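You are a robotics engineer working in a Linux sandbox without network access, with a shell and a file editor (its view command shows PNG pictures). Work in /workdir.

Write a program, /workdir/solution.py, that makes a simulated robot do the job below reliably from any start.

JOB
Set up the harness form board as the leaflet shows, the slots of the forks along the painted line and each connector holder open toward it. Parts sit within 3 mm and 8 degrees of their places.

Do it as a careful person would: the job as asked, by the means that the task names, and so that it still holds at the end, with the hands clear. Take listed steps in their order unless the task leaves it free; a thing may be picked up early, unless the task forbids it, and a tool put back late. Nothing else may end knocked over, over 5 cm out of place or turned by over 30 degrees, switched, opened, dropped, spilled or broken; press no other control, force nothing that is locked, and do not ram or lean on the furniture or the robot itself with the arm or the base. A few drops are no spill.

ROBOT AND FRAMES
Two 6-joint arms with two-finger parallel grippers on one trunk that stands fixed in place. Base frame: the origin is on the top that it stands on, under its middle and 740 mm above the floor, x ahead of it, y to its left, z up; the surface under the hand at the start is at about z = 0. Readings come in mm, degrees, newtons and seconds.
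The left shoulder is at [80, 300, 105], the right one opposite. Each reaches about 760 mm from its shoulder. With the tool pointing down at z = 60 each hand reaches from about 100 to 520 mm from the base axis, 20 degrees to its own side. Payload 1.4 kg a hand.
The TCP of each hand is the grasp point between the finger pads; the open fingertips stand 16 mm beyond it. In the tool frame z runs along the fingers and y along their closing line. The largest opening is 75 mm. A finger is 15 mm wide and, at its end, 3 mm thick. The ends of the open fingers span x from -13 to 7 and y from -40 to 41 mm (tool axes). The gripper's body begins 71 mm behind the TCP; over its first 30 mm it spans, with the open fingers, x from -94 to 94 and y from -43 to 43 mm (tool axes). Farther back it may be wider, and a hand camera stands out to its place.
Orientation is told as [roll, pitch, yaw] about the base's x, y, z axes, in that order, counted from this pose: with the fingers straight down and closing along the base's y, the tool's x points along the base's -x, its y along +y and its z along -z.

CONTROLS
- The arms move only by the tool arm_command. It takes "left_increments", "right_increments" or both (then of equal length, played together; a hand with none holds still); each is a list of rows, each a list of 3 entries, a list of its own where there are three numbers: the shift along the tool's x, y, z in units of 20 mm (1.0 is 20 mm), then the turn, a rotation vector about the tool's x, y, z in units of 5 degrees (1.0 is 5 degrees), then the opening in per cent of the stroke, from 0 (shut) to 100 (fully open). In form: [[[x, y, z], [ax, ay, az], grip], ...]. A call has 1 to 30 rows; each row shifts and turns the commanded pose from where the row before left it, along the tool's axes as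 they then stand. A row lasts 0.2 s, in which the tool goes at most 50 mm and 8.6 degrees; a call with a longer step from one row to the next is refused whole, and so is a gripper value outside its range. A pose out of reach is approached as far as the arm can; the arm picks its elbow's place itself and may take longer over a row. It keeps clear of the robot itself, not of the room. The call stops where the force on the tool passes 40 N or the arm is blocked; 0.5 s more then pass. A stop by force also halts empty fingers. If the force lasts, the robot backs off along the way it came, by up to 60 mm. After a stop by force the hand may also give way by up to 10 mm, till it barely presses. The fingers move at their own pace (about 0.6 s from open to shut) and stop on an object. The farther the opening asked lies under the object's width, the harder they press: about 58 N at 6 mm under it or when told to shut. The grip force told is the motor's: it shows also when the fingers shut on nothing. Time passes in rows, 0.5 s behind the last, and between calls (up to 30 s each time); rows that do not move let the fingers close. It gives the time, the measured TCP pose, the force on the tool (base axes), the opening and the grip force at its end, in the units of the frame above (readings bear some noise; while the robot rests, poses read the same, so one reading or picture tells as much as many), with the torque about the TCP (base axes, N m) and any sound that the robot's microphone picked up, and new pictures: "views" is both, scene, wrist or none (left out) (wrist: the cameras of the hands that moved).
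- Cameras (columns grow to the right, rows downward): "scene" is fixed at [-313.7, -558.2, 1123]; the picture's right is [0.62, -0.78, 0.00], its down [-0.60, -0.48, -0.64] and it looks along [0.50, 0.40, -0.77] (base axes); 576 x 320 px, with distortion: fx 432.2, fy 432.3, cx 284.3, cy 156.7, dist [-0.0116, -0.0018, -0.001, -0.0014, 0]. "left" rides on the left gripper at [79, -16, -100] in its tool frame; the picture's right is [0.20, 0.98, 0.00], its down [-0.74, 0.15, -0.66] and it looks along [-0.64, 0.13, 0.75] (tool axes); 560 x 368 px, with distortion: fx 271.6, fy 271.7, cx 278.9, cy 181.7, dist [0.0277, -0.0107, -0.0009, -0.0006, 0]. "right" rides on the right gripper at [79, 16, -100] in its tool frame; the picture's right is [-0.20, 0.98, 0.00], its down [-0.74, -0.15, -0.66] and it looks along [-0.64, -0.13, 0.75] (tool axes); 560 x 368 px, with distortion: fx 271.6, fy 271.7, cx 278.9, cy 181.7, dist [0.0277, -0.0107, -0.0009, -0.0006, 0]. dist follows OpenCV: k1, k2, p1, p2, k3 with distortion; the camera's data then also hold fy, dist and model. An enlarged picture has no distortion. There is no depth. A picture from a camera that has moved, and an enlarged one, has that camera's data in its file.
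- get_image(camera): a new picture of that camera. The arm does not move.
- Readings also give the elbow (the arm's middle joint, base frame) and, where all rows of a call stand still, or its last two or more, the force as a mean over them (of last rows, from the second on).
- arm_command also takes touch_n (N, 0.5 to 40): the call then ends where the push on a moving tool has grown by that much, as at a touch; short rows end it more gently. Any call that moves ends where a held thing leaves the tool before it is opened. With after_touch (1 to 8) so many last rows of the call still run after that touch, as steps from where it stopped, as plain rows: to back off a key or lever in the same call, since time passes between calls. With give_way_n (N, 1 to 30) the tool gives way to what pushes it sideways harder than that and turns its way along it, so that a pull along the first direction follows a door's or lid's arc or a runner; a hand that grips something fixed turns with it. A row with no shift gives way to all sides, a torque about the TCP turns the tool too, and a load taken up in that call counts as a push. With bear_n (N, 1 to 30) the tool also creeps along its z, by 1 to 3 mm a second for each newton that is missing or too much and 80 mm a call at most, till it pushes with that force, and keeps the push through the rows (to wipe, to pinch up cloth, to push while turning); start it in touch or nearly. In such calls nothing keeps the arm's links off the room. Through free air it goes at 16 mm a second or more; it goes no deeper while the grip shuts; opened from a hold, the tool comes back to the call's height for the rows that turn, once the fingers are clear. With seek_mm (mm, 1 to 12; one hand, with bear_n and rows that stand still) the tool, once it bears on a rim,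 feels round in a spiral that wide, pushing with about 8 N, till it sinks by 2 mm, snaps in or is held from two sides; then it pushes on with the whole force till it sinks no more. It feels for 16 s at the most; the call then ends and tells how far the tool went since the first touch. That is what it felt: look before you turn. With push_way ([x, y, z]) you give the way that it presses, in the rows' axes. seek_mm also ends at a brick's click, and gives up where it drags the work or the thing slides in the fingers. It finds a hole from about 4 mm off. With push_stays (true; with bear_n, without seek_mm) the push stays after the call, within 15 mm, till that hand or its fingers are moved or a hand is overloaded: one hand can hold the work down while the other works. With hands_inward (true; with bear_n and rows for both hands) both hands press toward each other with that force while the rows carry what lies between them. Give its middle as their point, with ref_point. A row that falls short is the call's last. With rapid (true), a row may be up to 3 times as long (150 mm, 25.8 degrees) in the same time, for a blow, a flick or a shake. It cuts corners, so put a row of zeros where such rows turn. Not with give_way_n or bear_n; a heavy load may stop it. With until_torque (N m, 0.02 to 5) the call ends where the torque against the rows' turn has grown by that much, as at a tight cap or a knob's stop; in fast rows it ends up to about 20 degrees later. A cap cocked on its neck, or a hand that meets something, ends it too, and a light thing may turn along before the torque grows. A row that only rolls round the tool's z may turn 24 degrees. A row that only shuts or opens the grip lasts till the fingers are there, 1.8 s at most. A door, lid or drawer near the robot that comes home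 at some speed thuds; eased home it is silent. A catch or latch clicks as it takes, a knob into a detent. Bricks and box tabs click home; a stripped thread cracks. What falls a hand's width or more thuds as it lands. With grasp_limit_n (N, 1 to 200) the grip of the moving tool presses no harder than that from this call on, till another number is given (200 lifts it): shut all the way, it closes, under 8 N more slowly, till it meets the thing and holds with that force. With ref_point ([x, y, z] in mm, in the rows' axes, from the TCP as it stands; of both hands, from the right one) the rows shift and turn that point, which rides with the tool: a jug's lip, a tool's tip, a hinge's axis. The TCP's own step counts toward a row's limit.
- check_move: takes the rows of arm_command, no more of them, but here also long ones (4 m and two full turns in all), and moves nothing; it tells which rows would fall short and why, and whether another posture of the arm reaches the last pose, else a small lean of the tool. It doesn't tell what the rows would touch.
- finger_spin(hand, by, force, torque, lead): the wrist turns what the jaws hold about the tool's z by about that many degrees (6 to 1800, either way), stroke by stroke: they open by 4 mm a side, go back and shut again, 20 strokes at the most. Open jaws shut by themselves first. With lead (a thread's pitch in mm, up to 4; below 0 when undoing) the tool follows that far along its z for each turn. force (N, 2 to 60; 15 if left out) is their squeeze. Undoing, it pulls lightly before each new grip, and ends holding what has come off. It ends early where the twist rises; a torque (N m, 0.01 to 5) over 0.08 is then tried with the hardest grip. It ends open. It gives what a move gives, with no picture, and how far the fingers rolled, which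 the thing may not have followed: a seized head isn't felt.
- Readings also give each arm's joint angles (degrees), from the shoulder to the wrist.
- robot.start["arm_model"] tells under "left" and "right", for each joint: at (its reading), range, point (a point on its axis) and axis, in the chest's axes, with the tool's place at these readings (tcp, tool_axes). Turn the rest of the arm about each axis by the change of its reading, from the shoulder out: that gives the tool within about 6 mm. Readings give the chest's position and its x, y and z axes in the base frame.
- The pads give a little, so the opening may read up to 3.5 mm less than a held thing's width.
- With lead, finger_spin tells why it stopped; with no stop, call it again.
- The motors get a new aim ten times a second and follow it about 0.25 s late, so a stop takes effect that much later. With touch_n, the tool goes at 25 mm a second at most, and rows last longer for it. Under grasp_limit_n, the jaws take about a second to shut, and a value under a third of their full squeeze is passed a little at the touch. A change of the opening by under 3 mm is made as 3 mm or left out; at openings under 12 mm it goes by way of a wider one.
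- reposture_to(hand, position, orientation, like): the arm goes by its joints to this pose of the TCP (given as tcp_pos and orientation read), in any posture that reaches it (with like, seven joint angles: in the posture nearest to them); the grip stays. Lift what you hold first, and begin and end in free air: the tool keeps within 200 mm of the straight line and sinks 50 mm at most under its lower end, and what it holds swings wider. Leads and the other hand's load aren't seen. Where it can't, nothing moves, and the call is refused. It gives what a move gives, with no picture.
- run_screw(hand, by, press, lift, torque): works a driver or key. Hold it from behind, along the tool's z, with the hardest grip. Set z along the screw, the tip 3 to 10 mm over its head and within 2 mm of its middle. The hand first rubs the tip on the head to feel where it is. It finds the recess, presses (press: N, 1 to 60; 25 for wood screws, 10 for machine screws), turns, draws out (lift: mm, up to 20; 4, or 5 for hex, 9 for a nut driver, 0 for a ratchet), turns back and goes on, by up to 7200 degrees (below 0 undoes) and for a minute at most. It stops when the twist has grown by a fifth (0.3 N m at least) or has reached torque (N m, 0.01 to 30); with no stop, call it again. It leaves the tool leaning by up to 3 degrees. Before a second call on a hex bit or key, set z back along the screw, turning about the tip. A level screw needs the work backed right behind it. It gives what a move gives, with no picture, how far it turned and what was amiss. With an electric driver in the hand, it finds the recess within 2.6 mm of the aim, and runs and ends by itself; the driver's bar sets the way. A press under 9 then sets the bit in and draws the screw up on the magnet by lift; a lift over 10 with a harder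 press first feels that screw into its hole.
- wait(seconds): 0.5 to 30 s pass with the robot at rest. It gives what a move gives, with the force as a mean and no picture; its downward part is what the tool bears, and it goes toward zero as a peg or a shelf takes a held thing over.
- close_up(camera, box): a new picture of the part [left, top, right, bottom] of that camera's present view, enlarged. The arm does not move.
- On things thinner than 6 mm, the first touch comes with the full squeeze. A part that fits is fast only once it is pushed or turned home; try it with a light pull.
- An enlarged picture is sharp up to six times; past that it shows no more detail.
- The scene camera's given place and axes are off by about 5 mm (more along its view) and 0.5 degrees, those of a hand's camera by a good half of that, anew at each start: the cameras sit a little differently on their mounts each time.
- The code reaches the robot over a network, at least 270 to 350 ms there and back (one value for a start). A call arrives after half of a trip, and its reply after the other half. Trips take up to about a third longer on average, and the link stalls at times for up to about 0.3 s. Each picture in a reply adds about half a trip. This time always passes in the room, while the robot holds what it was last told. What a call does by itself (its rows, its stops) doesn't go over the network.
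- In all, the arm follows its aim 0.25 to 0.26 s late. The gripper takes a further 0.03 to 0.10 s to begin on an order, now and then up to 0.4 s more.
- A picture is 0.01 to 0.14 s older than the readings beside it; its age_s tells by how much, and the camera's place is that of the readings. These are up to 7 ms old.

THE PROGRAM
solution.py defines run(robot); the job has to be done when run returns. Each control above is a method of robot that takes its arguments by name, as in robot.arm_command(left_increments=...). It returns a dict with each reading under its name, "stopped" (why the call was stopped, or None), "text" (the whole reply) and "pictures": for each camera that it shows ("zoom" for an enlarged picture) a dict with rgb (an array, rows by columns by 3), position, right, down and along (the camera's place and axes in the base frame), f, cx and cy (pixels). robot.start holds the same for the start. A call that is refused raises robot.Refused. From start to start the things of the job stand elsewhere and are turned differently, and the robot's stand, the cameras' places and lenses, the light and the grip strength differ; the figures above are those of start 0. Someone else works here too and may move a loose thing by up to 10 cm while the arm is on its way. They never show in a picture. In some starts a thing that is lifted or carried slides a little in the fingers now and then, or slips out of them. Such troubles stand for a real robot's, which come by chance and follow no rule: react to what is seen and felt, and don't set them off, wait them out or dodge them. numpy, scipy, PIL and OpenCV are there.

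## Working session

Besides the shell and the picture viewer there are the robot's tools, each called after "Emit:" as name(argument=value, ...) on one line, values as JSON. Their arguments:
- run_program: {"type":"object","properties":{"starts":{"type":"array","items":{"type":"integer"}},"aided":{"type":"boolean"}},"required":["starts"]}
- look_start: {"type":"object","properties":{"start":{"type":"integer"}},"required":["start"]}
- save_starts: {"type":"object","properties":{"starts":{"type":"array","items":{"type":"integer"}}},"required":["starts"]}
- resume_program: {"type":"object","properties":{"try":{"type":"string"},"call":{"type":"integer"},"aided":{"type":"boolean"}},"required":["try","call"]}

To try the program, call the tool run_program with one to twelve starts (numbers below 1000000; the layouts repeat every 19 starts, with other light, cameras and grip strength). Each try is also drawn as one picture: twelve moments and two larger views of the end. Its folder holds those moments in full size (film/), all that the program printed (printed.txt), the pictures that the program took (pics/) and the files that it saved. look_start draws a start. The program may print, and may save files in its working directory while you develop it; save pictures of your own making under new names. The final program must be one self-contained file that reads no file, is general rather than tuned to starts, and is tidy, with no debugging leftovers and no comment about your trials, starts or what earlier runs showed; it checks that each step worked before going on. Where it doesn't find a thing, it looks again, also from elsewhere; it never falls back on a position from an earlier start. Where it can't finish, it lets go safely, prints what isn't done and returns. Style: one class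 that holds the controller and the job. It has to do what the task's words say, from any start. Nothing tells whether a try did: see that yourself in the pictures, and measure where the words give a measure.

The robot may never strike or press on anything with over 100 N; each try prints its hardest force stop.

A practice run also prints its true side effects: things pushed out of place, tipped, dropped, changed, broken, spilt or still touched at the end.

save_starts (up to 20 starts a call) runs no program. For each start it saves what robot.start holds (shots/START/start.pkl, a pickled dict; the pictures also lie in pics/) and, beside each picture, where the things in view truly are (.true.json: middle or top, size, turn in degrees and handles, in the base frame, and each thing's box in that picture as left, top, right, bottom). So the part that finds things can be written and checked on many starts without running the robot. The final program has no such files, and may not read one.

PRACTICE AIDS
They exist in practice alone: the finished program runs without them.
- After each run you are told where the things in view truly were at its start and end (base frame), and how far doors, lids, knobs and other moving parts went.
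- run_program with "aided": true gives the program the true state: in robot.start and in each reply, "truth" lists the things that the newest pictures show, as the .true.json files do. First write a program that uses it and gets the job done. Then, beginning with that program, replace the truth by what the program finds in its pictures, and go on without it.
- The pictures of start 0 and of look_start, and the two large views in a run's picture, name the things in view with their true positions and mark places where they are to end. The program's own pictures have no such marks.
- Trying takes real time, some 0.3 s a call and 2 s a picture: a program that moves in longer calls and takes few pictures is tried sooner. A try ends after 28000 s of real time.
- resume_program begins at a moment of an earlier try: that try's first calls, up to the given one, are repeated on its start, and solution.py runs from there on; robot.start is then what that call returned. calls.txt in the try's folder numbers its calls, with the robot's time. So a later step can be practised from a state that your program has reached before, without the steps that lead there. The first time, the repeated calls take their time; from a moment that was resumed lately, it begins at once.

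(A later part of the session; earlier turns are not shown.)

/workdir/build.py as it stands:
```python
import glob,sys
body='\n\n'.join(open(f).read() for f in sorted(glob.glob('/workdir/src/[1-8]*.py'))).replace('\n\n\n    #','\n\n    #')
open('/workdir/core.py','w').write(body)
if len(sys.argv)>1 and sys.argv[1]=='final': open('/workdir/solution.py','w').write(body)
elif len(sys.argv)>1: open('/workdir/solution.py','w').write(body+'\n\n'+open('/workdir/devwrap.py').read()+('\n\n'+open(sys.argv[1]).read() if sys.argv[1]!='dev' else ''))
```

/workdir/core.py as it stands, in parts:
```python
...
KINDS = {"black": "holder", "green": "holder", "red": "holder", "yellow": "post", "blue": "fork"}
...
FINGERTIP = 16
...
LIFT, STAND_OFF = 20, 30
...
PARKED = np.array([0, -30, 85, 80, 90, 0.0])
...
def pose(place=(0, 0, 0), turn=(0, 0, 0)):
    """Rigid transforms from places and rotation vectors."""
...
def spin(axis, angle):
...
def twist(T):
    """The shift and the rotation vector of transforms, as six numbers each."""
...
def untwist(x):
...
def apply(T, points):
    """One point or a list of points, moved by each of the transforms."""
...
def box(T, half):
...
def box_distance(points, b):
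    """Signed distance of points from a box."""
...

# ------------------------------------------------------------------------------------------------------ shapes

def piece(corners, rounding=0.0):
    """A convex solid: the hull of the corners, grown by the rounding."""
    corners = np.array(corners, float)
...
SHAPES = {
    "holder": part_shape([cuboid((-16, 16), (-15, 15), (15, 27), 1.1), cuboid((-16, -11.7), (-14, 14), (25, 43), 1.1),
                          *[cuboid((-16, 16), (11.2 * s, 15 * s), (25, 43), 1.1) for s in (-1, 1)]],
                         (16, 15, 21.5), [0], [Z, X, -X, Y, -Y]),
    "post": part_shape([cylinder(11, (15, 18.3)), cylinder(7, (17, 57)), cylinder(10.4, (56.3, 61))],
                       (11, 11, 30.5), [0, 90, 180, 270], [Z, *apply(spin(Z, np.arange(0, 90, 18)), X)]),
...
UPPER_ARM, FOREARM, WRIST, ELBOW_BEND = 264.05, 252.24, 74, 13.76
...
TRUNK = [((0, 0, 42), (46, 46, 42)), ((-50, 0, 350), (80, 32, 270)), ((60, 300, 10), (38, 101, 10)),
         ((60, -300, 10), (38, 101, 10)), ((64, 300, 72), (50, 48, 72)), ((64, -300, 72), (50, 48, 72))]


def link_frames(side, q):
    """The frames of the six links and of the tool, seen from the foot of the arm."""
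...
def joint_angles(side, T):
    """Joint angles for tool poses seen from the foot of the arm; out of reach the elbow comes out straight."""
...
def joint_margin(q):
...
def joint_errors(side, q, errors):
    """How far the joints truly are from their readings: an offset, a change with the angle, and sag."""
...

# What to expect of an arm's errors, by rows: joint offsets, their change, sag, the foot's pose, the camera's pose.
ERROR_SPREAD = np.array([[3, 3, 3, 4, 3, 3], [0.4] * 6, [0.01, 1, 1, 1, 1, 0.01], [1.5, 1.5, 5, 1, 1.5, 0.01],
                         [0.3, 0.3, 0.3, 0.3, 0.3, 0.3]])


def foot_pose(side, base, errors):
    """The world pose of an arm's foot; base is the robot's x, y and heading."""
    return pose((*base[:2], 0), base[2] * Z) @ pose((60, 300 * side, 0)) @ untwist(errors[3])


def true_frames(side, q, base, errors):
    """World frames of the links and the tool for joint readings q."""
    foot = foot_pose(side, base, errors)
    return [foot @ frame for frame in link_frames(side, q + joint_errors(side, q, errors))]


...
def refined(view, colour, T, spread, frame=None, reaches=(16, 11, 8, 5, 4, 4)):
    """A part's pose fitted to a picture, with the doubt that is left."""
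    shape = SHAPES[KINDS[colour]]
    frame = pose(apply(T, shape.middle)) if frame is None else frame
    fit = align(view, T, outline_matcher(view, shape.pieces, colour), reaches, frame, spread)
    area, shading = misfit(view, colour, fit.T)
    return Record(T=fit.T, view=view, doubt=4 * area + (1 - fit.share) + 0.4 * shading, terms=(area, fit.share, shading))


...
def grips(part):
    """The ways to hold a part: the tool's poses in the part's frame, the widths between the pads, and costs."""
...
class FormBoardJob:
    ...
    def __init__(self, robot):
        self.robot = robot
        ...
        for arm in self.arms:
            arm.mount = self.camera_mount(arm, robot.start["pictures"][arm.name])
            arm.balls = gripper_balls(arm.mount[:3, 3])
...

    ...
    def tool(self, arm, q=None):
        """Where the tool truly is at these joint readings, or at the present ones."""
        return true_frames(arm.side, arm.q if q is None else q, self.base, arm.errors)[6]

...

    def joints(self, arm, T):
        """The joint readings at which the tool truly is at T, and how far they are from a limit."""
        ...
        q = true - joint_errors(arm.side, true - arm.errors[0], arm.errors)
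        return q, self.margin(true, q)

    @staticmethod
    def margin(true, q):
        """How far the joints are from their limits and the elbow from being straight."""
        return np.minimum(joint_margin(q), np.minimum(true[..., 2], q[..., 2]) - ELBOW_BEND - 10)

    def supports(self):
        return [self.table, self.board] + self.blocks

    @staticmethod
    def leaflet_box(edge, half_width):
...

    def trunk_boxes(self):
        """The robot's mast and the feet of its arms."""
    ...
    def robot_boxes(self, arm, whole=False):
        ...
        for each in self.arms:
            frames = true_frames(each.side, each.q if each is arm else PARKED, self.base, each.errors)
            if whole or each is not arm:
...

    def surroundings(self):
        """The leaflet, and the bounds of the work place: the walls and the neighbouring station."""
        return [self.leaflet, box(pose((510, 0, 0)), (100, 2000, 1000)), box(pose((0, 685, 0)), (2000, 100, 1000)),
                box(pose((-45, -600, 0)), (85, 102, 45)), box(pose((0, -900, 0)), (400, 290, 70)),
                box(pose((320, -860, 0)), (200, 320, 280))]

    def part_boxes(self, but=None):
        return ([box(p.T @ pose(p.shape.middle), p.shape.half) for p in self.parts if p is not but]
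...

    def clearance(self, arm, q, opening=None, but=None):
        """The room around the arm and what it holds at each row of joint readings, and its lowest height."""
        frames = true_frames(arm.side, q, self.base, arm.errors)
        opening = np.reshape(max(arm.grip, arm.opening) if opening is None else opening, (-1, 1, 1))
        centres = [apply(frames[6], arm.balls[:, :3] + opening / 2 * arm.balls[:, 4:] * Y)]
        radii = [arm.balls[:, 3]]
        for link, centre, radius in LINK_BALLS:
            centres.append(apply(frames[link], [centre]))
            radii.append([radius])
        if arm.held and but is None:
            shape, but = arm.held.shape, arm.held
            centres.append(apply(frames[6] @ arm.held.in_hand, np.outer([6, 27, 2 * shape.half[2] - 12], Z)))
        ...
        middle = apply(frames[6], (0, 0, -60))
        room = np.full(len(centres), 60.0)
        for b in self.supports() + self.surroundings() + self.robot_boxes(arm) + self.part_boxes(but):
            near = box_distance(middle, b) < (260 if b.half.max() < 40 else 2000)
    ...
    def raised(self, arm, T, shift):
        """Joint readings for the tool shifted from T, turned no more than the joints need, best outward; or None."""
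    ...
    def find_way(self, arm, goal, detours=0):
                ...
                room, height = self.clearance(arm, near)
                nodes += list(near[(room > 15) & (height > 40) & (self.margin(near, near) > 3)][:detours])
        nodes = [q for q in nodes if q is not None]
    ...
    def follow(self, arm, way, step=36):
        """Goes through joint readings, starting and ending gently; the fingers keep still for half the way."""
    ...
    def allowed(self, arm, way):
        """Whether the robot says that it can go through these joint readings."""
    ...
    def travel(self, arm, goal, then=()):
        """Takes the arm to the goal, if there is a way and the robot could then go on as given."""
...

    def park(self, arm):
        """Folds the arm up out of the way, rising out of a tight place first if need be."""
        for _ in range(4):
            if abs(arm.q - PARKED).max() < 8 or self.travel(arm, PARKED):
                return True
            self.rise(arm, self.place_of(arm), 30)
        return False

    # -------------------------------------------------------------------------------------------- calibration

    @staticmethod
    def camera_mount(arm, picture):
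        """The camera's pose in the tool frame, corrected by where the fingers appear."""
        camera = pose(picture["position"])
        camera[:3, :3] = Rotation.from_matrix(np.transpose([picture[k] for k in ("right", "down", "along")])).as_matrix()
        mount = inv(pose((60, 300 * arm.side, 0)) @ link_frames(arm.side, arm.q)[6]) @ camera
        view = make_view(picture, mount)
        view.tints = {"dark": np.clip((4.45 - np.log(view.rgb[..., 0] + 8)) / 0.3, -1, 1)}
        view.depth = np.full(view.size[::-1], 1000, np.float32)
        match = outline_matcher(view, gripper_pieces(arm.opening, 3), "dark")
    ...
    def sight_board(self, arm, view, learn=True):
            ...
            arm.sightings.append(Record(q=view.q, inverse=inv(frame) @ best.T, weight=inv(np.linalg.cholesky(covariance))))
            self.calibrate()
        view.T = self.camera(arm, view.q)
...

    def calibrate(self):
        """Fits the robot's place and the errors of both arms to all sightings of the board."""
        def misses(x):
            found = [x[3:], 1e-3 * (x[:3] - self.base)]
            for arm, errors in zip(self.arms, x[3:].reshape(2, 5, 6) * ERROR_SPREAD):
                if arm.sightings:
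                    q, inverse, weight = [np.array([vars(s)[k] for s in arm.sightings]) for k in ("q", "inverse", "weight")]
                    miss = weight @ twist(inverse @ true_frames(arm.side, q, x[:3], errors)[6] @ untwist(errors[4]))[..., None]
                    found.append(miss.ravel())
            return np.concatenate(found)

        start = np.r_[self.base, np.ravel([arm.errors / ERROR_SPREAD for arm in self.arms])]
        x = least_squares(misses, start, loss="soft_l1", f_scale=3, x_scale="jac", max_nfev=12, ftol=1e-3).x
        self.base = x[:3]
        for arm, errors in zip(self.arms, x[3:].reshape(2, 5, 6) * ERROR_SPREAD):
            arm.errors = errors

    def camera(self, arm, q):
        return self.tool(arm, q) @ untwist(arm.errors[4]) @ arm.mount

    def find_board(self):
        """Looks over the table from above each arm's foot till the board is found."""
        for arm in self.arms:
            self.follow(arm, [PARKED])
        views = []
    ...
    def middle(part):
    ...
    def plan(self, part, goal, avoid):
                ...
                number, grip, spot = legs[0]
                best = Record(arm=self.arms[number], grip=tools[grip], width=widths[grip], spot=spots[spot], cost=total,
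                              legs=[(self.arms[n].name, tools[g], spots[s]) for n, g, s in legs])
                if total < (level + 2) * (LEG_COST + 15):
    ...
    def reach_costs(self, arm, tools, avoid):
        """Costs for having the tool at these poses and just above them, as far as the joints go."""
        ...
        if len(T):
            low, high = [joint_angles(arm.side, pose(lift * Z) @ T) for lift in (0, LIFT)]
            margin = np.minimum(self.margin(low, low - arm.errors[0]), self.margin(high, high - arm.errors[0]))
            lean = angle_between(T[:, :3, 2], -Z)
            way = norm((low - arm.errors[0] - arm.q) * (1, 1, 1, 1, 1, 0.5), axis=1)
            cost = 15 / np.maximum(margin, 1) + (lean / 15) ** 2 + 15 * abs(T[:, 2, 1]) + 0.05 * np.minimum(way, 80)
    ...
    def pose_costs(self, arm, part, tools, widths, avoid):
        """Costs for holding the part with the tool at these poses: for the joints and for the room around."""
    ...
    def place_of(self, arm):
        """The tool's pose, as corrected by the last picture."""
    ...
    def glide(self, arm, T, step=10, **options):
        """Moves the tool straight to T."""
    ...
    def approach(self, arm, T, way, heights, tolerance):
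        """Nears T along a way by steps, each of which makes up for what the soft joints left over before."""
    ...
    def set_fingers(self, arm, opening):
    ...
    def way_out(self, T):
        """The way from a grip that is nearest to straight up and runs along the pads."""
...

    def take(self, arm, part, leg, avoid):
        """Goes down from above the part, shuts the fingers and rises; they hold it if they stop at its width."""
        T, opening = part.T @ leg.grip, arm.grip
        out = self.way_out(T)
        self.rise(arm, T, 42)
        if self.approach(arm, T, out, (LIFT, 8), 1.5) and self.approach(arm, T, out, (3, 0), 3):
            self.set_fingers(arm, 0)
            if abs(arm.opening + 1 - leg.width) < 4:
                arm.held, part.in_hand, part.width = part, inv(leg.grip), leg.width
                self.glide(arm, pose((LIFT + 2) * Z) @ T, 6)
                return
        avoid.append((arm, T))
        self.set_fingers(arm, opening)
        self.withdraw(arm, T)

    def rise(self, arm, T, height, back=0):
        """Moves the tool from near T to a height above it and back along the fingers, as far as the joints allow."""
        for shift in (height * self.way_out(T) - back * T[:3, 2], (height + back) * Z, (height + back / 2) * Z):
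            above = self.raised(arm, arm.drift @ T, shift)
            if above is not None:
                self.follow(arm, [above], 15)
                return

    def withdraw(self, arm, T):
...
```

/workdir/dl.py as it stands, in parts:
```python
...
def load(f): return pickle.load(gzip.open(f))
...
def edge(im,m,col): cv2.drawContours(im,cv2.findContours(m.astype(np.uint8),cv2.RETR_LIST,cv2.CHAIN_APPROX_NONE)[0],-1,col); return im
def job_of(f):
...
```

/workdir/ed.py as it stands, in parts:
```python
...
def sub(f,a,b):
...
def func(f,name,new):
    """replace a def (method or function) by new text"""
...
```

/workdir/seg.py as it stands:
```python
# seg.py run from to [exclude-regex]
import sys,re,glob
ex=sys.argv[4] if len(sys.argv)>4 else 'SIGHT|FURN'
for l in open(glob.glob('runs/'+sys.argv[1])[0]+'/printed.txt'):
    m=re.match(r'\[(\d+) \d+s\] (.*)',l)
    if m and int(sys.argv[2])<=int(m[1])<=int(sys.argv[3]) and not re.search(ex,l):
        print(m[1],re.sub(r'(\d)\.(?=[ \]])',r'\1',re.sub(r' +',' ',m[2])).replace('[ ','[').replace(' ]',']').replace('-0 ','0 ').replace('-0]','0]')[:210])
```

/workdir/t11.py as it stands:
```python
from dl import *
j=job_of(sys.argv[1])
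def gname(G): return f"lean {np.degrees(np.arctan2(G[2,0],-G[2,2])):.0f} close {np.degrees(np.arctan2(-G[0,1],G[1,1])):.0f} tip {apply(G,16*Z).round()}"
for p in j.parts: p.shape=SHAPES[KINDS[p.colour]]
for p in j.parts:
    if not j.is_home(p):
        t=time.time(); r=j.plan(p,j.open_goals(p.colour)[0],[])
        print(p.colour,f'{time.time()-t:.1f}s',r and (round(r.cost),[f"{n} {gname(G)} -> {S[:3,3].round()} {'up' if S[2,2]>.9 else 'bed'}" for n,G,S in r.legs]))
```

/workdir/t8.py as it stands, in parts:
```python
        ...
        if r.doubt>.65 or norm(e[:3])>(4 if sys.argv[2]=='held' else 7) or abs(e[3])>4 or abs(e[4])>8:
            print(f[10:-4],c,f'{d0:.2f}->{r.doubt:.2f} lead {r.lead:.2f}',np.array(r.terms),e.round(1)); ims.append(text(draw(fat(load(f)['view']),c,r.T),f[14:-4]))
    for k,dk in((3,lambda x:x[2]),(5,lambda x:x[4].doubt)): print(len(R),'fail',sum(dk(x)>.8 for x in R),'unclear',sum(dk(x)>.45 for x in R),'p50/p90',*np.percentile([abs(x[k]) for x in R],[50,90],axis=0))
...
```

View /workdir/tmp/m.png

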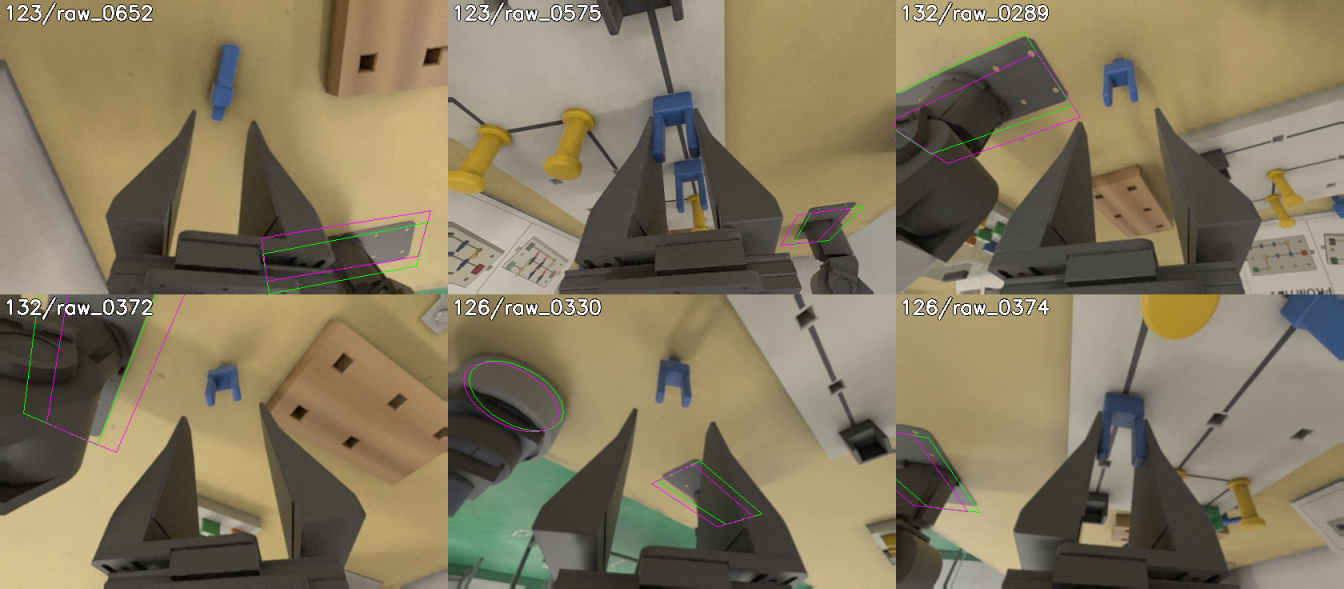

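```bash
cd /workdir
cat > t16.py <<'E'
from dl import *
import re
D=load(glob.glob('runs/022_start0/self_*')[0]); S=[]
for side,op,path,t in D['out']:
    m=re.search(r'row (\d+): the arm would meet the robot.s body; short by ([\d.]+) mm',t)
    if m and int(m[1])>9: S.append((side,op,path[int(m[1])-2],0)); S.append((side,op,path[int(m[1])-1],1))
    elif 'short' not in t: S.append((side,op,path[-1],0))
def room(side,op,q,boxes):
    b=D['balls'][side<0]; hand=b[:,:3]+op/2*b[:,4:]*Y; fr=link_frames(side,q)
    return min((box_distance(apply((inv(fr[l]) if l>=0 else np.eye(4))@fr[6],hand),box(pose(m),h))-b[:,3]-r).min() for l,m,h,r in boxes(side))
y=np.array([s[3] for s in S]); print(len(y),y.sum())
mast=lambda s:[(-1,np.subtract(m,(60,300*s,0)),h,0) for m,h in TRUNK[:2]]
for name,bx in dict(old=lambda s:mast(s)+[(-1,(0,0,10),(38,101,10),0),(-1,(4,0,72),(50,48,72),0)],
  a=lambda s:mast(s)+[(-1,(0,0,25),(38,105,25),0),(-1,(4,0,72),(50,48,72),0),(1,(0,0,130),(38,30,150),0)],
  b=lambda s:mast(s)+[(-1,(0,0,30),(38,108,30),0),(-1,(4,0,72),(50,48,72),0),(1,(0,0,115),(40,40,165),0)],
  c=lambda s:mast(s)+[(-1,(0,0,30),(38,108,30),0),(1,(0,0,115),(45,45,165),0)]).items():
    r=np.array([room(s[0],13,s[2],bx) for s in S])
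    print(name,'blocked: room pct',np.percentile(r[y==1],[5,50,90,97,100]),'free:',np.percentile(r[y==0],[0,5,50,95]))
E
python t16.py
```

```text
1002 304
old blocked: room pct [-11.39   2.32  25.82  34.87  42.92] free: [-26.76 -13.19   0.52  34.88]
a blocked: room pct [-14.98  -5.6    2.6    5.78   8.02] free: [-26.76 -13.95  -3.43  18.71]
b blocked: room pct [-21.68 -10.16  -1.43   1.76   5.52] free: [-26.76 -16.94  -6.04  15.74]
c blocked: room pct [-26.19 -13.68  -3.36  -0.76   2.85] free: [-31.1  -21.05  -7.47  15.74]
```

```bash
cd /workdir && cat > e13.py <<'E'
from ed import *
sub(G,"""         ((60, -300, 10), (38, 101, 10)), ((64, 300, 72), (50, 48, 72)), ((64, -300, 72), (50, 48, 72))]
""","""         ((60, -300, 10), (38, 101, 10)), ((64, 300, 72), (50, 48, 72)), ((64, -300, 72), (50, 48, 72))]
# What the robot keeps a hand out of: a box around the arm's foot, and one around the upper arm in that link's frame.
FOOT_GUARD, UPPER_ARM_GUARD = box(pose(25 * Z), (34, 101, 22)), box(pose(115 * Z), (40, 40, 165))
""")
sub(G,"""# What to expect of an arm's errors, by rows: joint offsets, their change, sag, the foot's pose, the camera's pose.
ERROR_SPREAD = np.array([[3, 3, 3, 4, 3, 3], [0.4] * 6, [0.01, 1, 1, 1, 1, 0.01], [1.5, 1.5, 5, 1, 1.5, 0.01],
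                         [0.3, 0.3, 0.3, 0.3, 0.3, 0.3]])
""","""# What to expect of an arm's errors, by rows: joint offsets, their change, sag, an offset of all poses, the camera's.
ERROR_SPREAD = np.array([[3, 3, 3, 4, 3, 3], [0.4] * 6, [0.01, 1, 1, 1, 1, 0.01], [15, 5, 5, 1, 1.5, 0.01], [0.3] * 6])
""")
func(G,'foot_pose','''
def foot_pose(side, base):
    """The world pose of an arm's foot; base is the robot's x, y and heading."""
    return pose((*base[:2], 0), base[2] * Z) @ pose((60, 300 * side, 0))
''')
func(G,'true_frames','''
def true_tool(side, q, base, errors):
    """The world pose of the tool for joint readings q."""
    return foot_pose(side, base) @ untwist(errors[3]) @ link_frames(side, q + joint_errors(side, q, errors))[6]
''')
sub(J,"return true_frames(arm.side, arm.q if q is None else q, self.base, arm.errors)[6]","return true_tool(arm.side, arm.q if q is None else q, self.base, arm.errors)")
func(J,'foot','''
    def frames(self, arm, q):
        """Where the links and the tool truly are at these joint readings."""
        foot = foot_pose(arm.side, self.base)
        return [foot @ frame for frame in link_frames(arm.side, joint_angles(arm.side, inv(foot) @ self.tool(arm, q)))]

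    def foot(self, arm):
        """The pose from which the arm's readings count."""
        return foot_pose(arm.side, self.base) @ untwist(arm.errors[3])
''')
sub(J,"return q, self.margin(true, q)","return q, self.margin(arm, q)")
func(J,'margin','''
    @staticmethod
    def margin(arm, q):
        """How far the joints are from their limits, and the elbow from being so straight that the readings fail."""
        offset = (spin(Z, -arm.side * q[..., 0])[..., :3, 0] * arm.errors[3, :3]).sum(-1)
        bend = q[..., 2] + min(arm.errors[0, 2], 0) - ELBOW_BEND
        return np.minimum(joint_margin(q), bend - 10 - np.maximum(2 * offset, -0.7 * offset))
''')
sub(J,"""        offset = (spin(Z, -arm.side * q[..., 0])[..., :3, 0] * arm.errors[3, :3]).sum(-1)
""","""        heading = np.radians(-arm.side * q[..., 0])
        offset = arm.errors[3, 0] * np.cos(heading) + arm.errors[3, 1] * np.sin(heading)
""")
sub(J,"frames = true_frames(each.side, each.q if each is arm else PARKED, self.base, each.errors)","frames = self.frames(each, each.q if each is arm else PARKED)")
sub(J,"""        frames = true_frames(arm.side, q, self.base, arm.errors)
        opening = np.reshape(max(arm.grip, arm.opening) if opening is None else opening, (-1, 1, 1))
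        centres = [apply(frames[6], arm.balls[:, :3] + opening / 2 * arm.balls[:, 4:] * Y)]
        radii = [arm.balls[:, 3]]
""","""        opening = np.reshape(max(arm.grip, arm.opening) if opening is None else opening, (-1, 1, 1))
        hand = arm.balls[:, :3] + opening / 2 * arm.balls[:, 4:] * Y
        frames, read = self.frames(arm, q), link_frames(arm.side, q)
        guarded = np.minimum(box_distance(apply(read[6], hand), FOOT_GUARD),
                             box_distance(apply(inv(read[1]) @ read[6], hand), UPPER_ARM_GUARD))
        room = (guarded - arm.balls[:, 3]).min(1, initial=60)
        centres, radii = [apply(frames[6], hand)], [arm.balls[:, 3]]
""")
sub(J,"        room = np.full(len(centres), 60.0)\n","")
sub(J,"self.margin(near, near)","self.margin(arm, near)")
sub(K,"np.minimum(self.margin(low, low - arm.errors[0]), self.margin(high, high - arm.errors[0]))","np.minimum(self.margin(arm, low), self.margin(arm, high))")
sub(K,"low, high = [joint_angles(arm.side, pose(lift * Z) @ T) for lift in (0, LIFT)]","low, high = [joint_angles(arm.side, pose(lift * Z) @ T) - arm.errors[0] for lift in (0, LIFT)]")
sub(K,"(low - arm.errors[0] - arm.q)","(low - arm.q)")
sub(J,"""            arm.mount = self.camera_mount(""","""            arm.first_q = arm.q
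            arm.mount = self.camera_mount(""")
func(J,'calibrate','''
    def calibrate(self):
        """Fits the robot's place and the errors of both arms to all sightings of the board.

        In their first posture the hands are taken to be where they are read, which tells where the trunk stands.
        """
        def misses(x):
            base = x[:3]
            found = [x[3:], 1e-3 * (base - self.base)]
            for arm, errors in zip(self.arms, x[3:].reshape(2, 5, 6) * ERROR_SPREAD):
                tools = true_tool(arm.side, np.array([arm.first_q] + [s.q for s in arm.sightings]), base, errors)
                read = foot_pose(arm.side, base) @ link_frames(arm.side, arm.first_q)[6]
                found.append((tools[0, :3, 3] - read[:3, 3]) / 2.5)
                if arm.sightings:
                    miss = twist([s.inverse for s in arm.sightings] @ tools[1:] @ untwist(errors[4]))
                    found.append(np.ravel([s.weight for s in arm.sightings] @ miss[..., None]))
            return np.concatenate(found)

        start = np.r_[self.base, np.ravel([arm.errors / ERROR_SPREAD for arm in self.arms])]
        x = least_squares(misses, start, loss="soft_l1", f_scale=3, x_scale="jac", max_nfev=12, ftol=1e-3).x
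        self.base = x[:3]
        for arm, errors in zip(self.arms, x[3:].reshape(2, 5, 6) * ERROR_SPREAD):
            arm.errors = errors
''')
# surroundings: floor behind the table
func(J,'surroundings','''
    def surroundings(self):
        return [self.leaflet] + BOUNDS
''')
sub(G,"""

# ------------------------------------------------------------------------------------------------------ shapes
""","""# The bounds of the work place: the walls ahead and to the left, the station to the right, the table's near edge.
BOUNDS = [box(pose(middle), half) for middle, half in (
    ((510, 0, 0), (100, 2000, 1000)), ((0, 685, 0), (2000, 100, 1000)), ((-45, -600, 0), (85, 102, 45)),
    ((0, -900, 0), (400, 290, 70)), ((320, -860, 0), (200, 320, 280)), ((-1380, 0, -100), (1000, 2000, 100)))]


# ------------------------------------------------------------------------------------------------------ shapes
""")
func(J,'park','''
    def park(self, arm):
        """Folds the arm up out of the way, backing out of a tight place first if need be."""
        for _ in range(5):
            if abs(arm.q - PARKED).max() < 8 or self.travel(arm, PARKED):
                return True
            self.back_out(arm)
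        return False

    def back_out(self, arm):
        """Makes a small move that the robot allows, toward more room and height."""
        steps = self.random.normal(size=(300, 6)) * (2, 2, 2, 3, 3, 6)
        steps = steps[joint_margin(arm.q + steps) > 0.5]
        value = sum(np.dot((1, 0.3), self.clearance(arm, arm.q + share * steps)) for share in (0.3, 0.6, 1))
        for q in arm.q + steps[np.argsort(-value)[:30:3]]:
            if self.allowed(arm, [q]):
                self.follow(arm, [q], 15)
                return
''')
func(K,'rise','''
    def rise(self, arm, T, height, back=0):
        """Moves the tool from near T to a height above it and back along the fingers, as joints and room allow."""
        shifts = height * self.way_out(T) - back * T[:3, 2], (height + back) * Z, (height + back / 2) * Z
        ends = [q for q in (self.raised(arm, arm.drift @ T, shift) for shift in shifts) if q is not None]
        if ends:
            self.follow(arm, [ends[np.argmax(self.clearance(arm, np.array(ends))[0].clip(None, 3))]], 15)
''')
func(K,'take','''
    def take(self, arm, part, leg, avoid):
        """Goes down from above the part, shuts the fingers and rises; they hold it if they stop at its width."""
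        T, opening = part.T @ leg.grip, arm.grip
        out = self.way_out(T)
        self.rise(arm, T, 42)
        arrived = self.approach(arm, T, out, (LIFT, 8), 1.5) and self.approach(arm, T, out, (3, 0), 3)
        reached = T if arrived else self.place_of(arm)
        if arrived or box_distance(apply(reached, FINGERTIP * Z), self.part_box(part)) < -6:
            self.set_fingers(arm, 0)
            if abs(arm.opening + 1 - leg.width) < 4:
                arm.held, part.in_hand, part.width = part, inv(reached) @ part.T, leg.width
                self.glide(arm, pose((LIFT + 2) * Z) @ reached, 6)
                return
        avoid.append((arm, T))
        self.set_fingers(arm, opening)
        self.withdraw(arm, T)
''')
func(J,'part_boxes','''
    @staticmethod
    def part_box(part):
        return box(part.T @ pose(part.shape.middle), part.shape.half)

    def part_boxes(self, but=None):
        return ([self.part_box(p) for p in self.parts if p is not but]
                + [box(pose(s.place), (20, 20, 40)) for s in self.suspects])
''')
E
python e13.py && python build.py && grep -n "true_frames\|foot_pose" src/*.py devwrap.py | cut -c1-140
cat > an14.py <<'E'
from dl import *
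bases=pickle.load(open('tmp/bases.pkl','rb'))
def upgrade(j):
    for a in j.arms: a.first_q=np.array([0.2,24.8,72.6,82.6,89.7,0.4])
    for p in j.parts: p.shape=SHAPES[KINDS[p.colour]]
    j.calibrate(); j.calibrate(); return j
if __name__=='__main__':
  for r,b in bases.items():
    j=job_of(sorted(glob.glob(r+'/state_*'))[-1]); old=j.base-b; S=[a.sightings for a in j.arms]
    for a in j.arms: a.sightings=a.sightings[:6]
    t=time.time(); upgrade(j); e6=j.base-b
    pred=np.array([twist(s.inverse@j.tool(a,s.q)@untwist(a.errors[4]))[:3] for a,ss in zip(j.arms,S) for s in ss[6:]])
    for a,s in zip(j.arms,S): a.sightings=s
    upgrade(j); print(r[5:],old.round(1),e6.round(1),(j.base-b).round(1),'pred rms',np.sqrt((pred**2).sum(1).mean()).round(1),[a.errors[3,:2].round() for a in j.arms],f'{(time.time()-t)/4:.1f}s')
E
python an14.py | sed -E 's/ +/ /g; s/array//g'
```

```text
src/20_geom.py:214:def foot_pose(side, base):
src/20_geom.py:221:    return foot_pose(side, base) @ untwist(errors[3]) @ link_frames(side, q + joint_errors(side, q, errors))[6]
src/50_job.py:55:        foot = foot_pose(arm.side, self.base)
src/50_job.py:60:        return foot_pose(arm.side, self.base) @ untwist(arm.errors[3])
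src/50_job.py:299:                read = foot_pose(arm.side, base) @ link_frames(arm.side, arm.first_q)[6]
018_start14 [-2.7 -4.3 2.3] [-1. -1.3 0.1] [-0.7 -0.9 0.1] pred rms 1.9 [([-14., -3.]), ([9., 1.])] 0.2s
018_start2 [ 0.7 2.3 -0.5] [-0.2 1.9 -0.3] [-0.4 1.1 -0.1] pred rms 2.0 [([3., 2.]), ([-1., -0.])] 0.2s
018_start4 [-6.7 -2.3 0.1] [-2.5 -2.4 0.2] [-2.2 -2.1 0.3] pred rms 1.8 [([-3., -2.]), ([-6., 0.])] 0.2s
019_start100 [-9.7 1.7 -0.4] [-0.8 2.3 -0.2] [-1. 2.1 -0.2] pred rms 1.4 [([-7., -1.]), ([-10., -0.])] 0.3s
019_start101 [-7.6 -0.1 1. ] [-1. 0. 0.] [-1.1 0.7 -0. ] pred rms 1.7 [([-12., 3.]), ([-1., -2.])] 0.3s
019_start102 [-7.6 -0.3 0.3] [-1.1 -0.6 0.1] [-0.8 0.1 0. ] pred rms 1.2 [([-8., -0.]), ([-6., -0.])] 0.2s
019_start112 [-2.6 3.8 0.8] [-0.1 1.3 -0.1] [-0.4 0.6 -0.1] pred rms 1.6 [([-7., 7.]), ([2., 1.])] 0.2s
019_start96 [-3.8 2.2 1.1] [-1. 1.4 -0.1] [-1. 1.3 -0.2] pred rms 2.0 [([-10., 1.]), ([4., 4.])] 0.3s
019_start98 [ 6.6 -1.9 1.6] [ 4.1 -1.6 0.4] [ 4.3 -1.3 0.4] pred rms 1.4 [([-4., 0.]), ([9., 2.])] 0.3s
021_start117 [ 7.3 -2.2 1.8] [ 5.2 -2.1 0.6] [ 5.1 -2.2 0.6] pred rms 2.9 [([-4., 1.]), ([8., 2.])] 0.2s
021_start122 [ 0.7 -2.9 1.4] [-0.4 -1.4 0.1] [-0.5 -1. 0.1] pred rms 1.7 [([-6., -2.]), ([8., 1.])] 0.3s
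021_start123 [11.4 3.4 -2.1] [ 0.7 2. -0.1] [-0.3 0.1 0.1] pred rms 2.7 [([24., 1.]), ([ 0., -1.])] 0.3s
021_start124 [ 5.4 -0. -0.4] [ 2.1 -0.5 0.2] [ 1.6 -0.5 0.2] pred rms 1.4 [([7., 2.]), ([ 0., -3.])] 0.2s
021_start125 [ 5.5 2.3 -1.1] [ 0.1 -0.5 -0. ] [ 0.2 -0.4 0. ] pred rms 1.3 [([11., 0.]), ([-0., 3.])] 0.2s
021_start126 [-5.8 3.3 -1.7] [-1.7 1.6 -0.2] [-1.5 2.4 -0.2] pred rms 1.8 [([3., 0.]), ([-12., -2.])] 0.2s
021_start127 [-2.2 0.2 1.2] [-0.4 -0.8 0. ] [-0.5 0.6 -0.1] pred rms 1.9 [([-9., 2.]), ([ 5., -0.])] 0.3s
021_start129 [3.8 4. 1.7] [-1.4 2.4 -0.3] [-2.1 2.2 -0.2] pred rms 1.3 [([-4., 5.]), ([15., -0.])] 0.2s
021_start130 [-2.4 -2. 1.2] [-0.8 -1. 0.2] [-0.7 -0.3 0.1] pred rms 1.5 [([-8., -1.]), ([ 5., -1.])] 0.2s
021_start132 [11.9 -1.4 1.4] [-0.8 0.9 -0.1] [-1. 0.4 -0.1] pred rms 2.2 [([5., 1.]), ([21., 0.])] 0.2s
```

```bash
cd /workdir && sed -i 's/^for p in j.parts: p.shape=.*/from an14 import upgrade; upgrade(j)/' t11.py && ls runs/021_start123/state* && python t11.py runs/021_start123/state_0148.pkz | cut -c1-220; python t11.py runs/021_start126/state_0415.pkz | cut -c1-220; cat > t17.py <<'E'
from an14 import *
j=upgrade(job_of('runs/021_start123/state_0148.pkz')); p=[p for p in j.parts if p.colour=='green'][0]
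print(apply(inv(foot_pose(-1,j.base)),j.middle(p)))
tools,w,c=grips(p)
for arm in j.arms:
    k=j.pose_costs(arm,p,p.T@tools,w,[]); print(arm.name,np.isfinite(j.reach_costs(arm,p.T@tools,[])).sum(),np.isfinite(k).sum())
    for i in np.argsort(k+c)[:8]:
        G=tools[i]; print(f"lean {np.degrees(np.arctan2(G[2,0],-G[2,2])):.0f} close {np.degrees(np.arctan2(-G[0,1],G[1,1])):.0f} tip {apply(G,16*Z).round()}",k[i].round(),j.joints(arm,p.T@G)[0].round())
E
python t17.py
```

```text
runs/021_start123/state_0148.pkz
runs/021_start123/state_0180.pkz
runs/021_start123/state_0231.pkz
runs/021_start123/state_0267.pkz
runs/021_start123/state_0682.pkz
runs/021_start123/state_0686.pkz
runs/021_start123/state_0745.pkz
yellow 0.3s (33, ['right lean -20 close 120 tip [-2.  3. 48.] -> [ 70. -78.   5.] up'])
yellow 0.4s (35, ['right lean -20 close 30 tip [ 3.  2. 48.] -> [ 70. -78.   5.] up'])
blue 0.1s (34, ['right lean -15 close -0 tip [ 3.  0. 31.] -> [ 0. 78.  5.] up'])
blue 0.2s (65, ['left lean -55 close 180 tip [-1.  0. 41.] -> [ 0. 78.  5.] up'])
yellow 0.3s (39, ['left lean -25 close 150 tip [-4.  2. 48.] -> [ 70. -78.   5.] up'])
blue 0.1s (48, ['left lean -30 close -0 tip [ 6.  0. 32.] -> [ 0. 78.  5.] up'])
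red 0.2s (43, ['left lean 15 close -0 tip [-3.  0. 22.] -> [  0. 156.   5.] up'])
blue 0.2s (36, ['left lean -0 close 180 tip [-0.  0. 31.] -> [ 0. 78.  5.] up'])
green 0.1s None
blue 0.0s None
[83.29 56.96 21.26]
left 97 0
lean 180 close -0 tip [ 0.  0. 34.] inf [  85.  123.   14. -142.   91.  -24.]
lean 180 close -0 tip [ 0.  0. 38.] inf [  85.  122.   14. -142.   91.  -24.]
lean 180 close -0 tip [ 0.  0. 44.] inf [  85.  122.   14. -141.   91.  -24.]
lean -175 close -0 tip [ 0.  0. 34.] inf [  86.  123.   14. -138.   93.  -24.]
lean -175 close -0 tip [ 0.  0. 38.] inf [  86.  123.   14. -138.   93.  -24.]
lean -175 close -0 tip [ 1.  0. 44.] inf [  86.  122.   14. -137.   93.  -24.]
lean -170 close -0 tip [ 0.  0. 34.] inf [  86.  124.   14. -134.   95.  -25.]
lean -170 close -0 tip [ 1.  0. 38.] inf [  86.  124.   14. -134.   95.  -25.]
right 238 0
lean 180 close -0 tip [ 0.  0. 34.] inf [  59.  116.  112. -227.   92. -119.]
lean 180 close -0 tip [ 0.  0. 38.] inf [  59.  115.  113. -227.   92. -119.]
lean 180 close -0 tip [ 0.  0. 44.] inf [  59.  114.  115. -228.   92. -119.]
lean -175 close -0 tip [ 0.  0. 34.] inf [  65.  114.  113. -228.   96. -125.]
lean -175 close -0 tip [ 0.  0. 38.] inf [  65.  113.  114. -228.   96. -125.]
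lean -175 close -0 tip [ 1.  0. 44.] inf [  65.  112.  115. -229.   96. -125.]
lean -170 close -0 tip [ 0.  0. 34.] inf [  70.  111.  113. -229.  100. -130.]
lean -170 close -0 tip [ 1.  0. 38.] inf [  70.  110.  114. -229.  100. -130.]
```

```bash
cd /workdir && cat > t17.py <<'E'
from an14 import *
import core
j=upgrade(job_of('runs/021_start123/state_0148.pkz')); p=[p for p in j.parts if p.colour=='green'][0]
tools,w,c=grips(p)
top = np.r_[apply(p.T, 23 * Z)[:2], apply(p.T, p.shape.corners)[:, 2].max() + 5]
dr = np.array([pose(top, turn * Z) @ spin(Y, 180 + lean) @ pose(-FINGERTIP * Z) for turn in range(0, 360, 20) for lean in range(-60, 31, 15)])
for TT,op in ((p.T@tools,w+9),(dr,np.zeros(len(dr)))):
  for arm in j.arms:
    u=np.isfinite(j.reach_costs(arm,TT,[])); q=j.joints(arm,TT[u])[0]; 
    if not u.any(): continue
    hand=arm.balls[:,:3]+op[u][:,None,None]/2*arm.balls[:,4:]*Y; read=link_frames(arm.side,q); r=arm.balls[:,3]
    R=np.array([(box_distance(apply(read[6],hand),FOOT_GUARD)-r).min(1),(box_distance(apply(inv(read[1])@read[6],hand),UPPER_ARM_GUARD)-r).min(1)]+[(box_distance(apply(TT[u],hand),b)-r).min(1) for b in j.trunk_boxes()[1::2]]+[j.clearance(arm,q,op[u],p)[0]]).T
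    print(arm.name)
    for i in np.argsort(-R[:,-1])[:6]:
        G=inv(p.T)@TT[u][i]; print(f"lean {np.degrees(np.arctan2(G[2,0],-G[2,2])):.0f} close {np.degrees(np.arctan2(-G[0,1],G[1,1])):.0f} tip {apply(G,16*Z).round()}",R[i].round(1),q[i].round())
E
python t17.py;  python seg.py 021_start123 180 192 'SIGHT|FURN|BLOB|INSPECT' | cut -c1-200;  python seg.py 021_start123 267 287 'SIGHT|FURN|BLOB|INSPECT' | cut -c1-200
```

```text
left
lean -60 close -0 tip [ 1. -0. 32.] [303.2 230.9  50.8  22.9  -2.9  -4.8] [ 89.  28. 106. -16. 113.  15.]
lean -60 close -0 tip [ 4. -0. 31.] [305.  231.   53.8  22.6  -5.6  -5.6] [ 89.  29. 105. -16. 113.  15.]
lean -55 close -90 tip [-0. -1. 26.] [387.3 200.  191.3  32.3  29.5  -9.7] [ 70.  61.  40.  62.  34. -76.]
lean 35 close 90 tip [-0. -6. 14.] [380.3 194.7 195.3  25.5  24.5  -9.9] [69. 64. 40. 66. 54. 98.]
lean -40 close -0 tip [ 1. -0. 32.] [317.2 218.2  70.1  25.4 -10.  -10. ] [ 86.  37.  78.  22. 105.  20.]
lean -45 close -0 tip [ 8. -0. 25.] [317.8 223.   74.2  24.   -9.6 -10.1] [ 86.  36.  85.  12. 107.  19.]
right
lean 30 close 180 tip [ 1. -0. 32.] [-0.5  0.3 63.7 19.3  4.2 -0.5] [ 82.  -7. 142.  70. 108. -30.]
lean 30 close 180 tip [ 6. -0. 23.] [-1.5 -2.  68.4 11.6  2.  -2. ] [ 81.  -6. 144.  68. 109. -31.]
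lean 30 close 180 tip [ 2. -0. 29.] [-2.2 -0.9 65.4 17.1  3.7 -2.2] [ 82.  -6. 142.  69. 108. -31.]
lean 35 close 180 tip [ 3. -0. 29.] [-3.2 -3.1 53.1 11.8  4.1 -3.2] [ 84.  -1. 141.  70. 110. -27.]
lean 35 close 180 tip [ 1. -0. 32.] [-4.1 -3.  51.1 15.2  4.9 -4.1] [ 84.  -1. 140.  71. 110. -27.]
lean 25 close 180 tip [ 1. -0. 32.] [ 4.  -4.3 77.3 21.2  3.5 -4.3] [ 80. -12. 143.  70. 106. -34.]
left
lean -60 close -43 tip [-0. -0. 47.] [285.8 231.4 128.6  48.9  25.1  17.2] [ 76.  27. 104. -14.  64. -15.]
lean -60 close -23 tip [-0. -0. 47.] [280.1 228.4  79.2  47.8  18.8  17.2] [ 82.  24. 109. -19.  87.  -1.]
lean -45 close -3 tip [-0. -0. 47.] [308.4 222.2  63.4  47.2   7.9   7.9] [ 86.  32.  85.  14. 104.  16.]
lean 30 close 97 tip [-0. -0. 47.] [369.8 192.9 192.5  49.9  25.8   6.2] [ 69.  56.  45.  65.  60. 107.]
lean -45 close -23 tip [-0. -0. 47.] [288.8 223.3  81.   48.2   5.4   1.6] [82. 30. 88. 11. 87. -2.]
lean -60 close -3 tip [-0. -0. 47.] [300.3 230.4  50.3  45.4  12.   -0.9] [ 88.  26. 106. -15. 110.  13.]
right
lean 30 close 37 tip [-0. -0. 47.] [ 42.7  23.  205.7  49.9  25.8  23. ] [  1.  -1. 134.  76.  79.  26.]
lean 30 close 17 tip [-0. -0. 47.] [ 42.4  17.3 208.5  50.   26.3  17.3] [-10.  -7. 139.  75.  75.  34.]
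lean 30 close 57 tip [-0. -0. 47.] [ 43.6  16.3 205.2  50.1  25.7  16.3] [ 13.   3. 130.  77.  82.  18.]
lean 15 close 57 tip [-0. -0. 47.] [ 43.5  14.8 184.8  49.   25.   14.8] [ 16. -13. 135.  73.  86.  23.]
lean 15 close 37 tip [-0. -0. 47.] [ 43.   14.7 175.2  48.8  25.3  14.7] [  7. -17. 138.  73.  83.  34.]
lean -0 close 57 tip [-0. -0. 47.] [ 43.9  12.5 171.   48.   13.8  12.5] [ 23. -29. 140.  70.  91.  31.]
180 ID green at [-158.4 -226.4 23.6] tilt 1.0 yaw -56.7 | err [-1 -1 1.6] dtilt 1.0 dyaw -0.2 doubt 0.21 lead 0.16 [0.01 1 0.35] dist 237 0.5s
180 NEXT green 0.7s None
180 NUDGE ('green',) {'by_dragging': True}
181 CHECK right hand would fall short: row 6, 7, 8, 9, 10 (row 6: the arm would meet the robot's body; short by 8.0 mm and 1.0 degrees; no clear posture reaches the last pose from here; it does with t
182 CHECK right hand would fall short: row 10 (row 10: the arm would meet the robot's body; short by 9.0 mm and 2.0 degrees; no clear posture reaches the last pose from here; it does with the tool tur
185 glide True miss [1 -0.4 -0.1] [0.1 0 -0.2] F [-0.6 1.3 2.2] op 0.0 
186 glide True miss [-1.3 0.4 0.4] [-0.1 0.1 0.1] F [3.5 0 1.9] op 0.0 
187 REPLY ["right hand out of reach, approached as far as the arm can: row 9 (row 9: the arm would meet the robot's body; short by 2.0 mm and 0.0 degrees)"]
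188 REPLY ["right hand out of reach, approached as far as the arm can: row 1 (row 1: the arm would meet the robot's body; short by 5.0 mm and 0.0 degrees)"]
188 glide False miss [-20.9 20.4 -25.1] [0.1 -0.1 -0.5] F [-2.7 0.7 -1.2] op 0.0 
267 ID green at [-157 -225.4 22] tilt 1.2 yaw -56.7 | err [0.4 -0.1 0] dtilt 1.2 dyaw -0.2 doubt 0.20 lead 0.25 [0 0.97 0.41] dist 234 0.5s
267 NEXT green 1.4s None
267 NUDGE ('green',) {'by_dragging': True}
270 glide True miss [-0.7 0.6 -1.4] [0.1 0.1 0.1] F [1.3 2.2 2] op 0.0 
271 glide True miss [-0.5 1.1 0.4] [0 0.2 0.2] F [0.6 -1 3] op 0.0 
273 glide True miss [2.3 -0.3 0.1] [0.1 -0.3 0.2] F [-0.7 1.1 -1.3] op 0.0 
278 ID green at [-138.7 -227.8 15.5] tilt 88.7 yaw 68.4 up [0 1 0.02] | err [0.4 -0.2 0.5] dtilt -1.3 doubt 0.10 lead 0.00 [0 0.99 0.23] dist 235 0.4s
282 ID green at [-138.7 -226.9 16.3] tilt 89.3 yaw -111.1 up [0.01 -1 0.01] | err [0.4 0.7 1.3] dtilt -0.7 doubt 0.07 lead 0.13 [0 1 0.14] dist 233 0.3s
286 ID green at [-138.1 -227.7 15] tilt 91.2 yaw -110.6 up [0.02 -1 -0.02] | err [1 0 0] dtilt 1.2 doubt 0.16 lead 0.25 [0 0.92 0.18] dist 218 0.6s
286 NEXT green 0.6s ('green at [-138.1 -227.5 14.8] tilt 90.0 yaw -110.7 up [0 -1 0] | err [1 0.1 -0.2] dtilt 0.0', array([70., -156]))
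286 PLAN green 0.6s 168 ['right lean -90 close 90 tip [0 5 27] -> [-35 32 35] bed', 'right lean -45 close 90 tip [0 4 23] -> [0 -156 5] up', 'right lean 0 close 0 tip [0 0 22] -> [70 -156 5] up']
```

```bash
cd /workdir && python - <<'E'
from ed import *
sub(G,"box(pose(25 * Z), (34, 101, 22)), box(pose(115 * Z), (40, 40, 165))","box(pose(25 * Z), (31, 98, 19)), box(pose(115 * Z), (37, 37, 165))")
sub(P,", terms=(area, fit.share, shading))",")")
sub(K,""", spot=spots[spot], cost=total,
                              legs=[(self.arms[n].name, tools[g], spots[s]) for n, g, s in legs])""",", spot=spots[spot], cost=total)")
E
sed -i 's/np.array(r.terms),//' t8.py; awk 'length>120{print FILENAME":"FNR": "$0}' src/*.py
```

```text
src/20_geom.py:147:     balls += [(*camera + (8, 0, -9), 12, 0), (*camera + (0, 0, -18), 18, 0), (50, camera[1], -120, 18, 0), (15, 0, -115, 20, 0)]
src/30_vision.py:85:     own, other = [gaussian_filter(np.bincount(shades[mask], minlength=32 ** 3).reshape((32,) * 3) / (mask.sum() + 1), 0.6)
src/30_vision.py:223:     return (points[..., 2] > 20) & in_picture(view, uv) & (sample(view.depth, uv, cv2.INTER_NEAREST) > points[..., 2] - 4)
src/40_parts.py:14:     return (spin(Z, np.arange(0, 360, 20 if leaning else 12))[:, None] @ pose(turn=shortest_turn(ups, Z))).reshape(-1, 4, 4)
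src/40_parts.py:39:         low, high = [pose(eye + ways * ((heights + top - eye[2]) / ways[..., 2])[:, None]) @ turns for top in (0, BOARD_TOP)]
src/40_parts.py:48:     tint *= (sample(view.depth, uv, cv2.INTER_NEAREST) > seen[2]) * np.where((sample(view.clutter, uv) > 0) & (tint > 0), 0.3, 1)
src/40_parts.py:91:         costs[i] += step ** 2 * (0.3 * (tint > 0).sum() * unevenness(faces[tint > 0], shade[tint > 0]) - tint[faces != 0].sum())
src/40_parts.py:176:             fit.doubt += 0.01 * (angle_between(fit.T[:3, 2], expected[:3, 2]) + pose_difference(part.shape, fit.T, expected)[0])
src/50_job.py:257:         camera[:3, :3] = Rotation.from_matrix(np.transpose([picture[k] for k in ("right", "down", "along")])).as_matrix()
src/50_job.py:284:             arm.sightings.append(Record(q=view.q, inverse=inv(frame) @ best.T, weight=inv(np.linalg.cholesky(covariance))))
src/50_job.py:433:                             ("wood", np.minimum(sample(wood - table - white, low), sample(wood - table - white, high)))):
src/50_job.py:574:         cameras = (pose(targets[self.random.integers(len(targets), size=count)]) @ spin(Z, heading) @ spin(Y, 180 - tilt)
src/60_work.py:26:         return [goal for goal in GOALS[colour] if not any(p.colour == colour and self.is_at(p, goal) for p in self.parts)]
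src/60_work.py:50:             tools, widths, grip_costs = np.r_[tools, [inv(part.in_hand)]], np.r_[widths, part.width], np.r_[grip_costs, 10]
src/60_work.py:67:                 costs[-len(group):, number, usable] += self.reach_costs(arm, np.array(group)[:, None] @ tools[usable], avoid)
src/60_work.py:76:                     costs[spot, number, usable] = self.pose_costs(arm, part, spots[spot] @ tools[usable], widths[usable], avoid)
src/60_work.py:114:                 usable &= (norm(tools[..., :3, 3] - T[:3, 3], axis=-1) > 25) | (norm(tools[..., :3, :3] - T[:3, :3], axis=(-2, -1)) > 0.3)
src/60_work.py:146:             costs[usable] += self.room_costs(*[self.clearance(arm, q, widths[usable] + gap, part)[0] for gap in (GAPS[-1], GAPS[0])])
```

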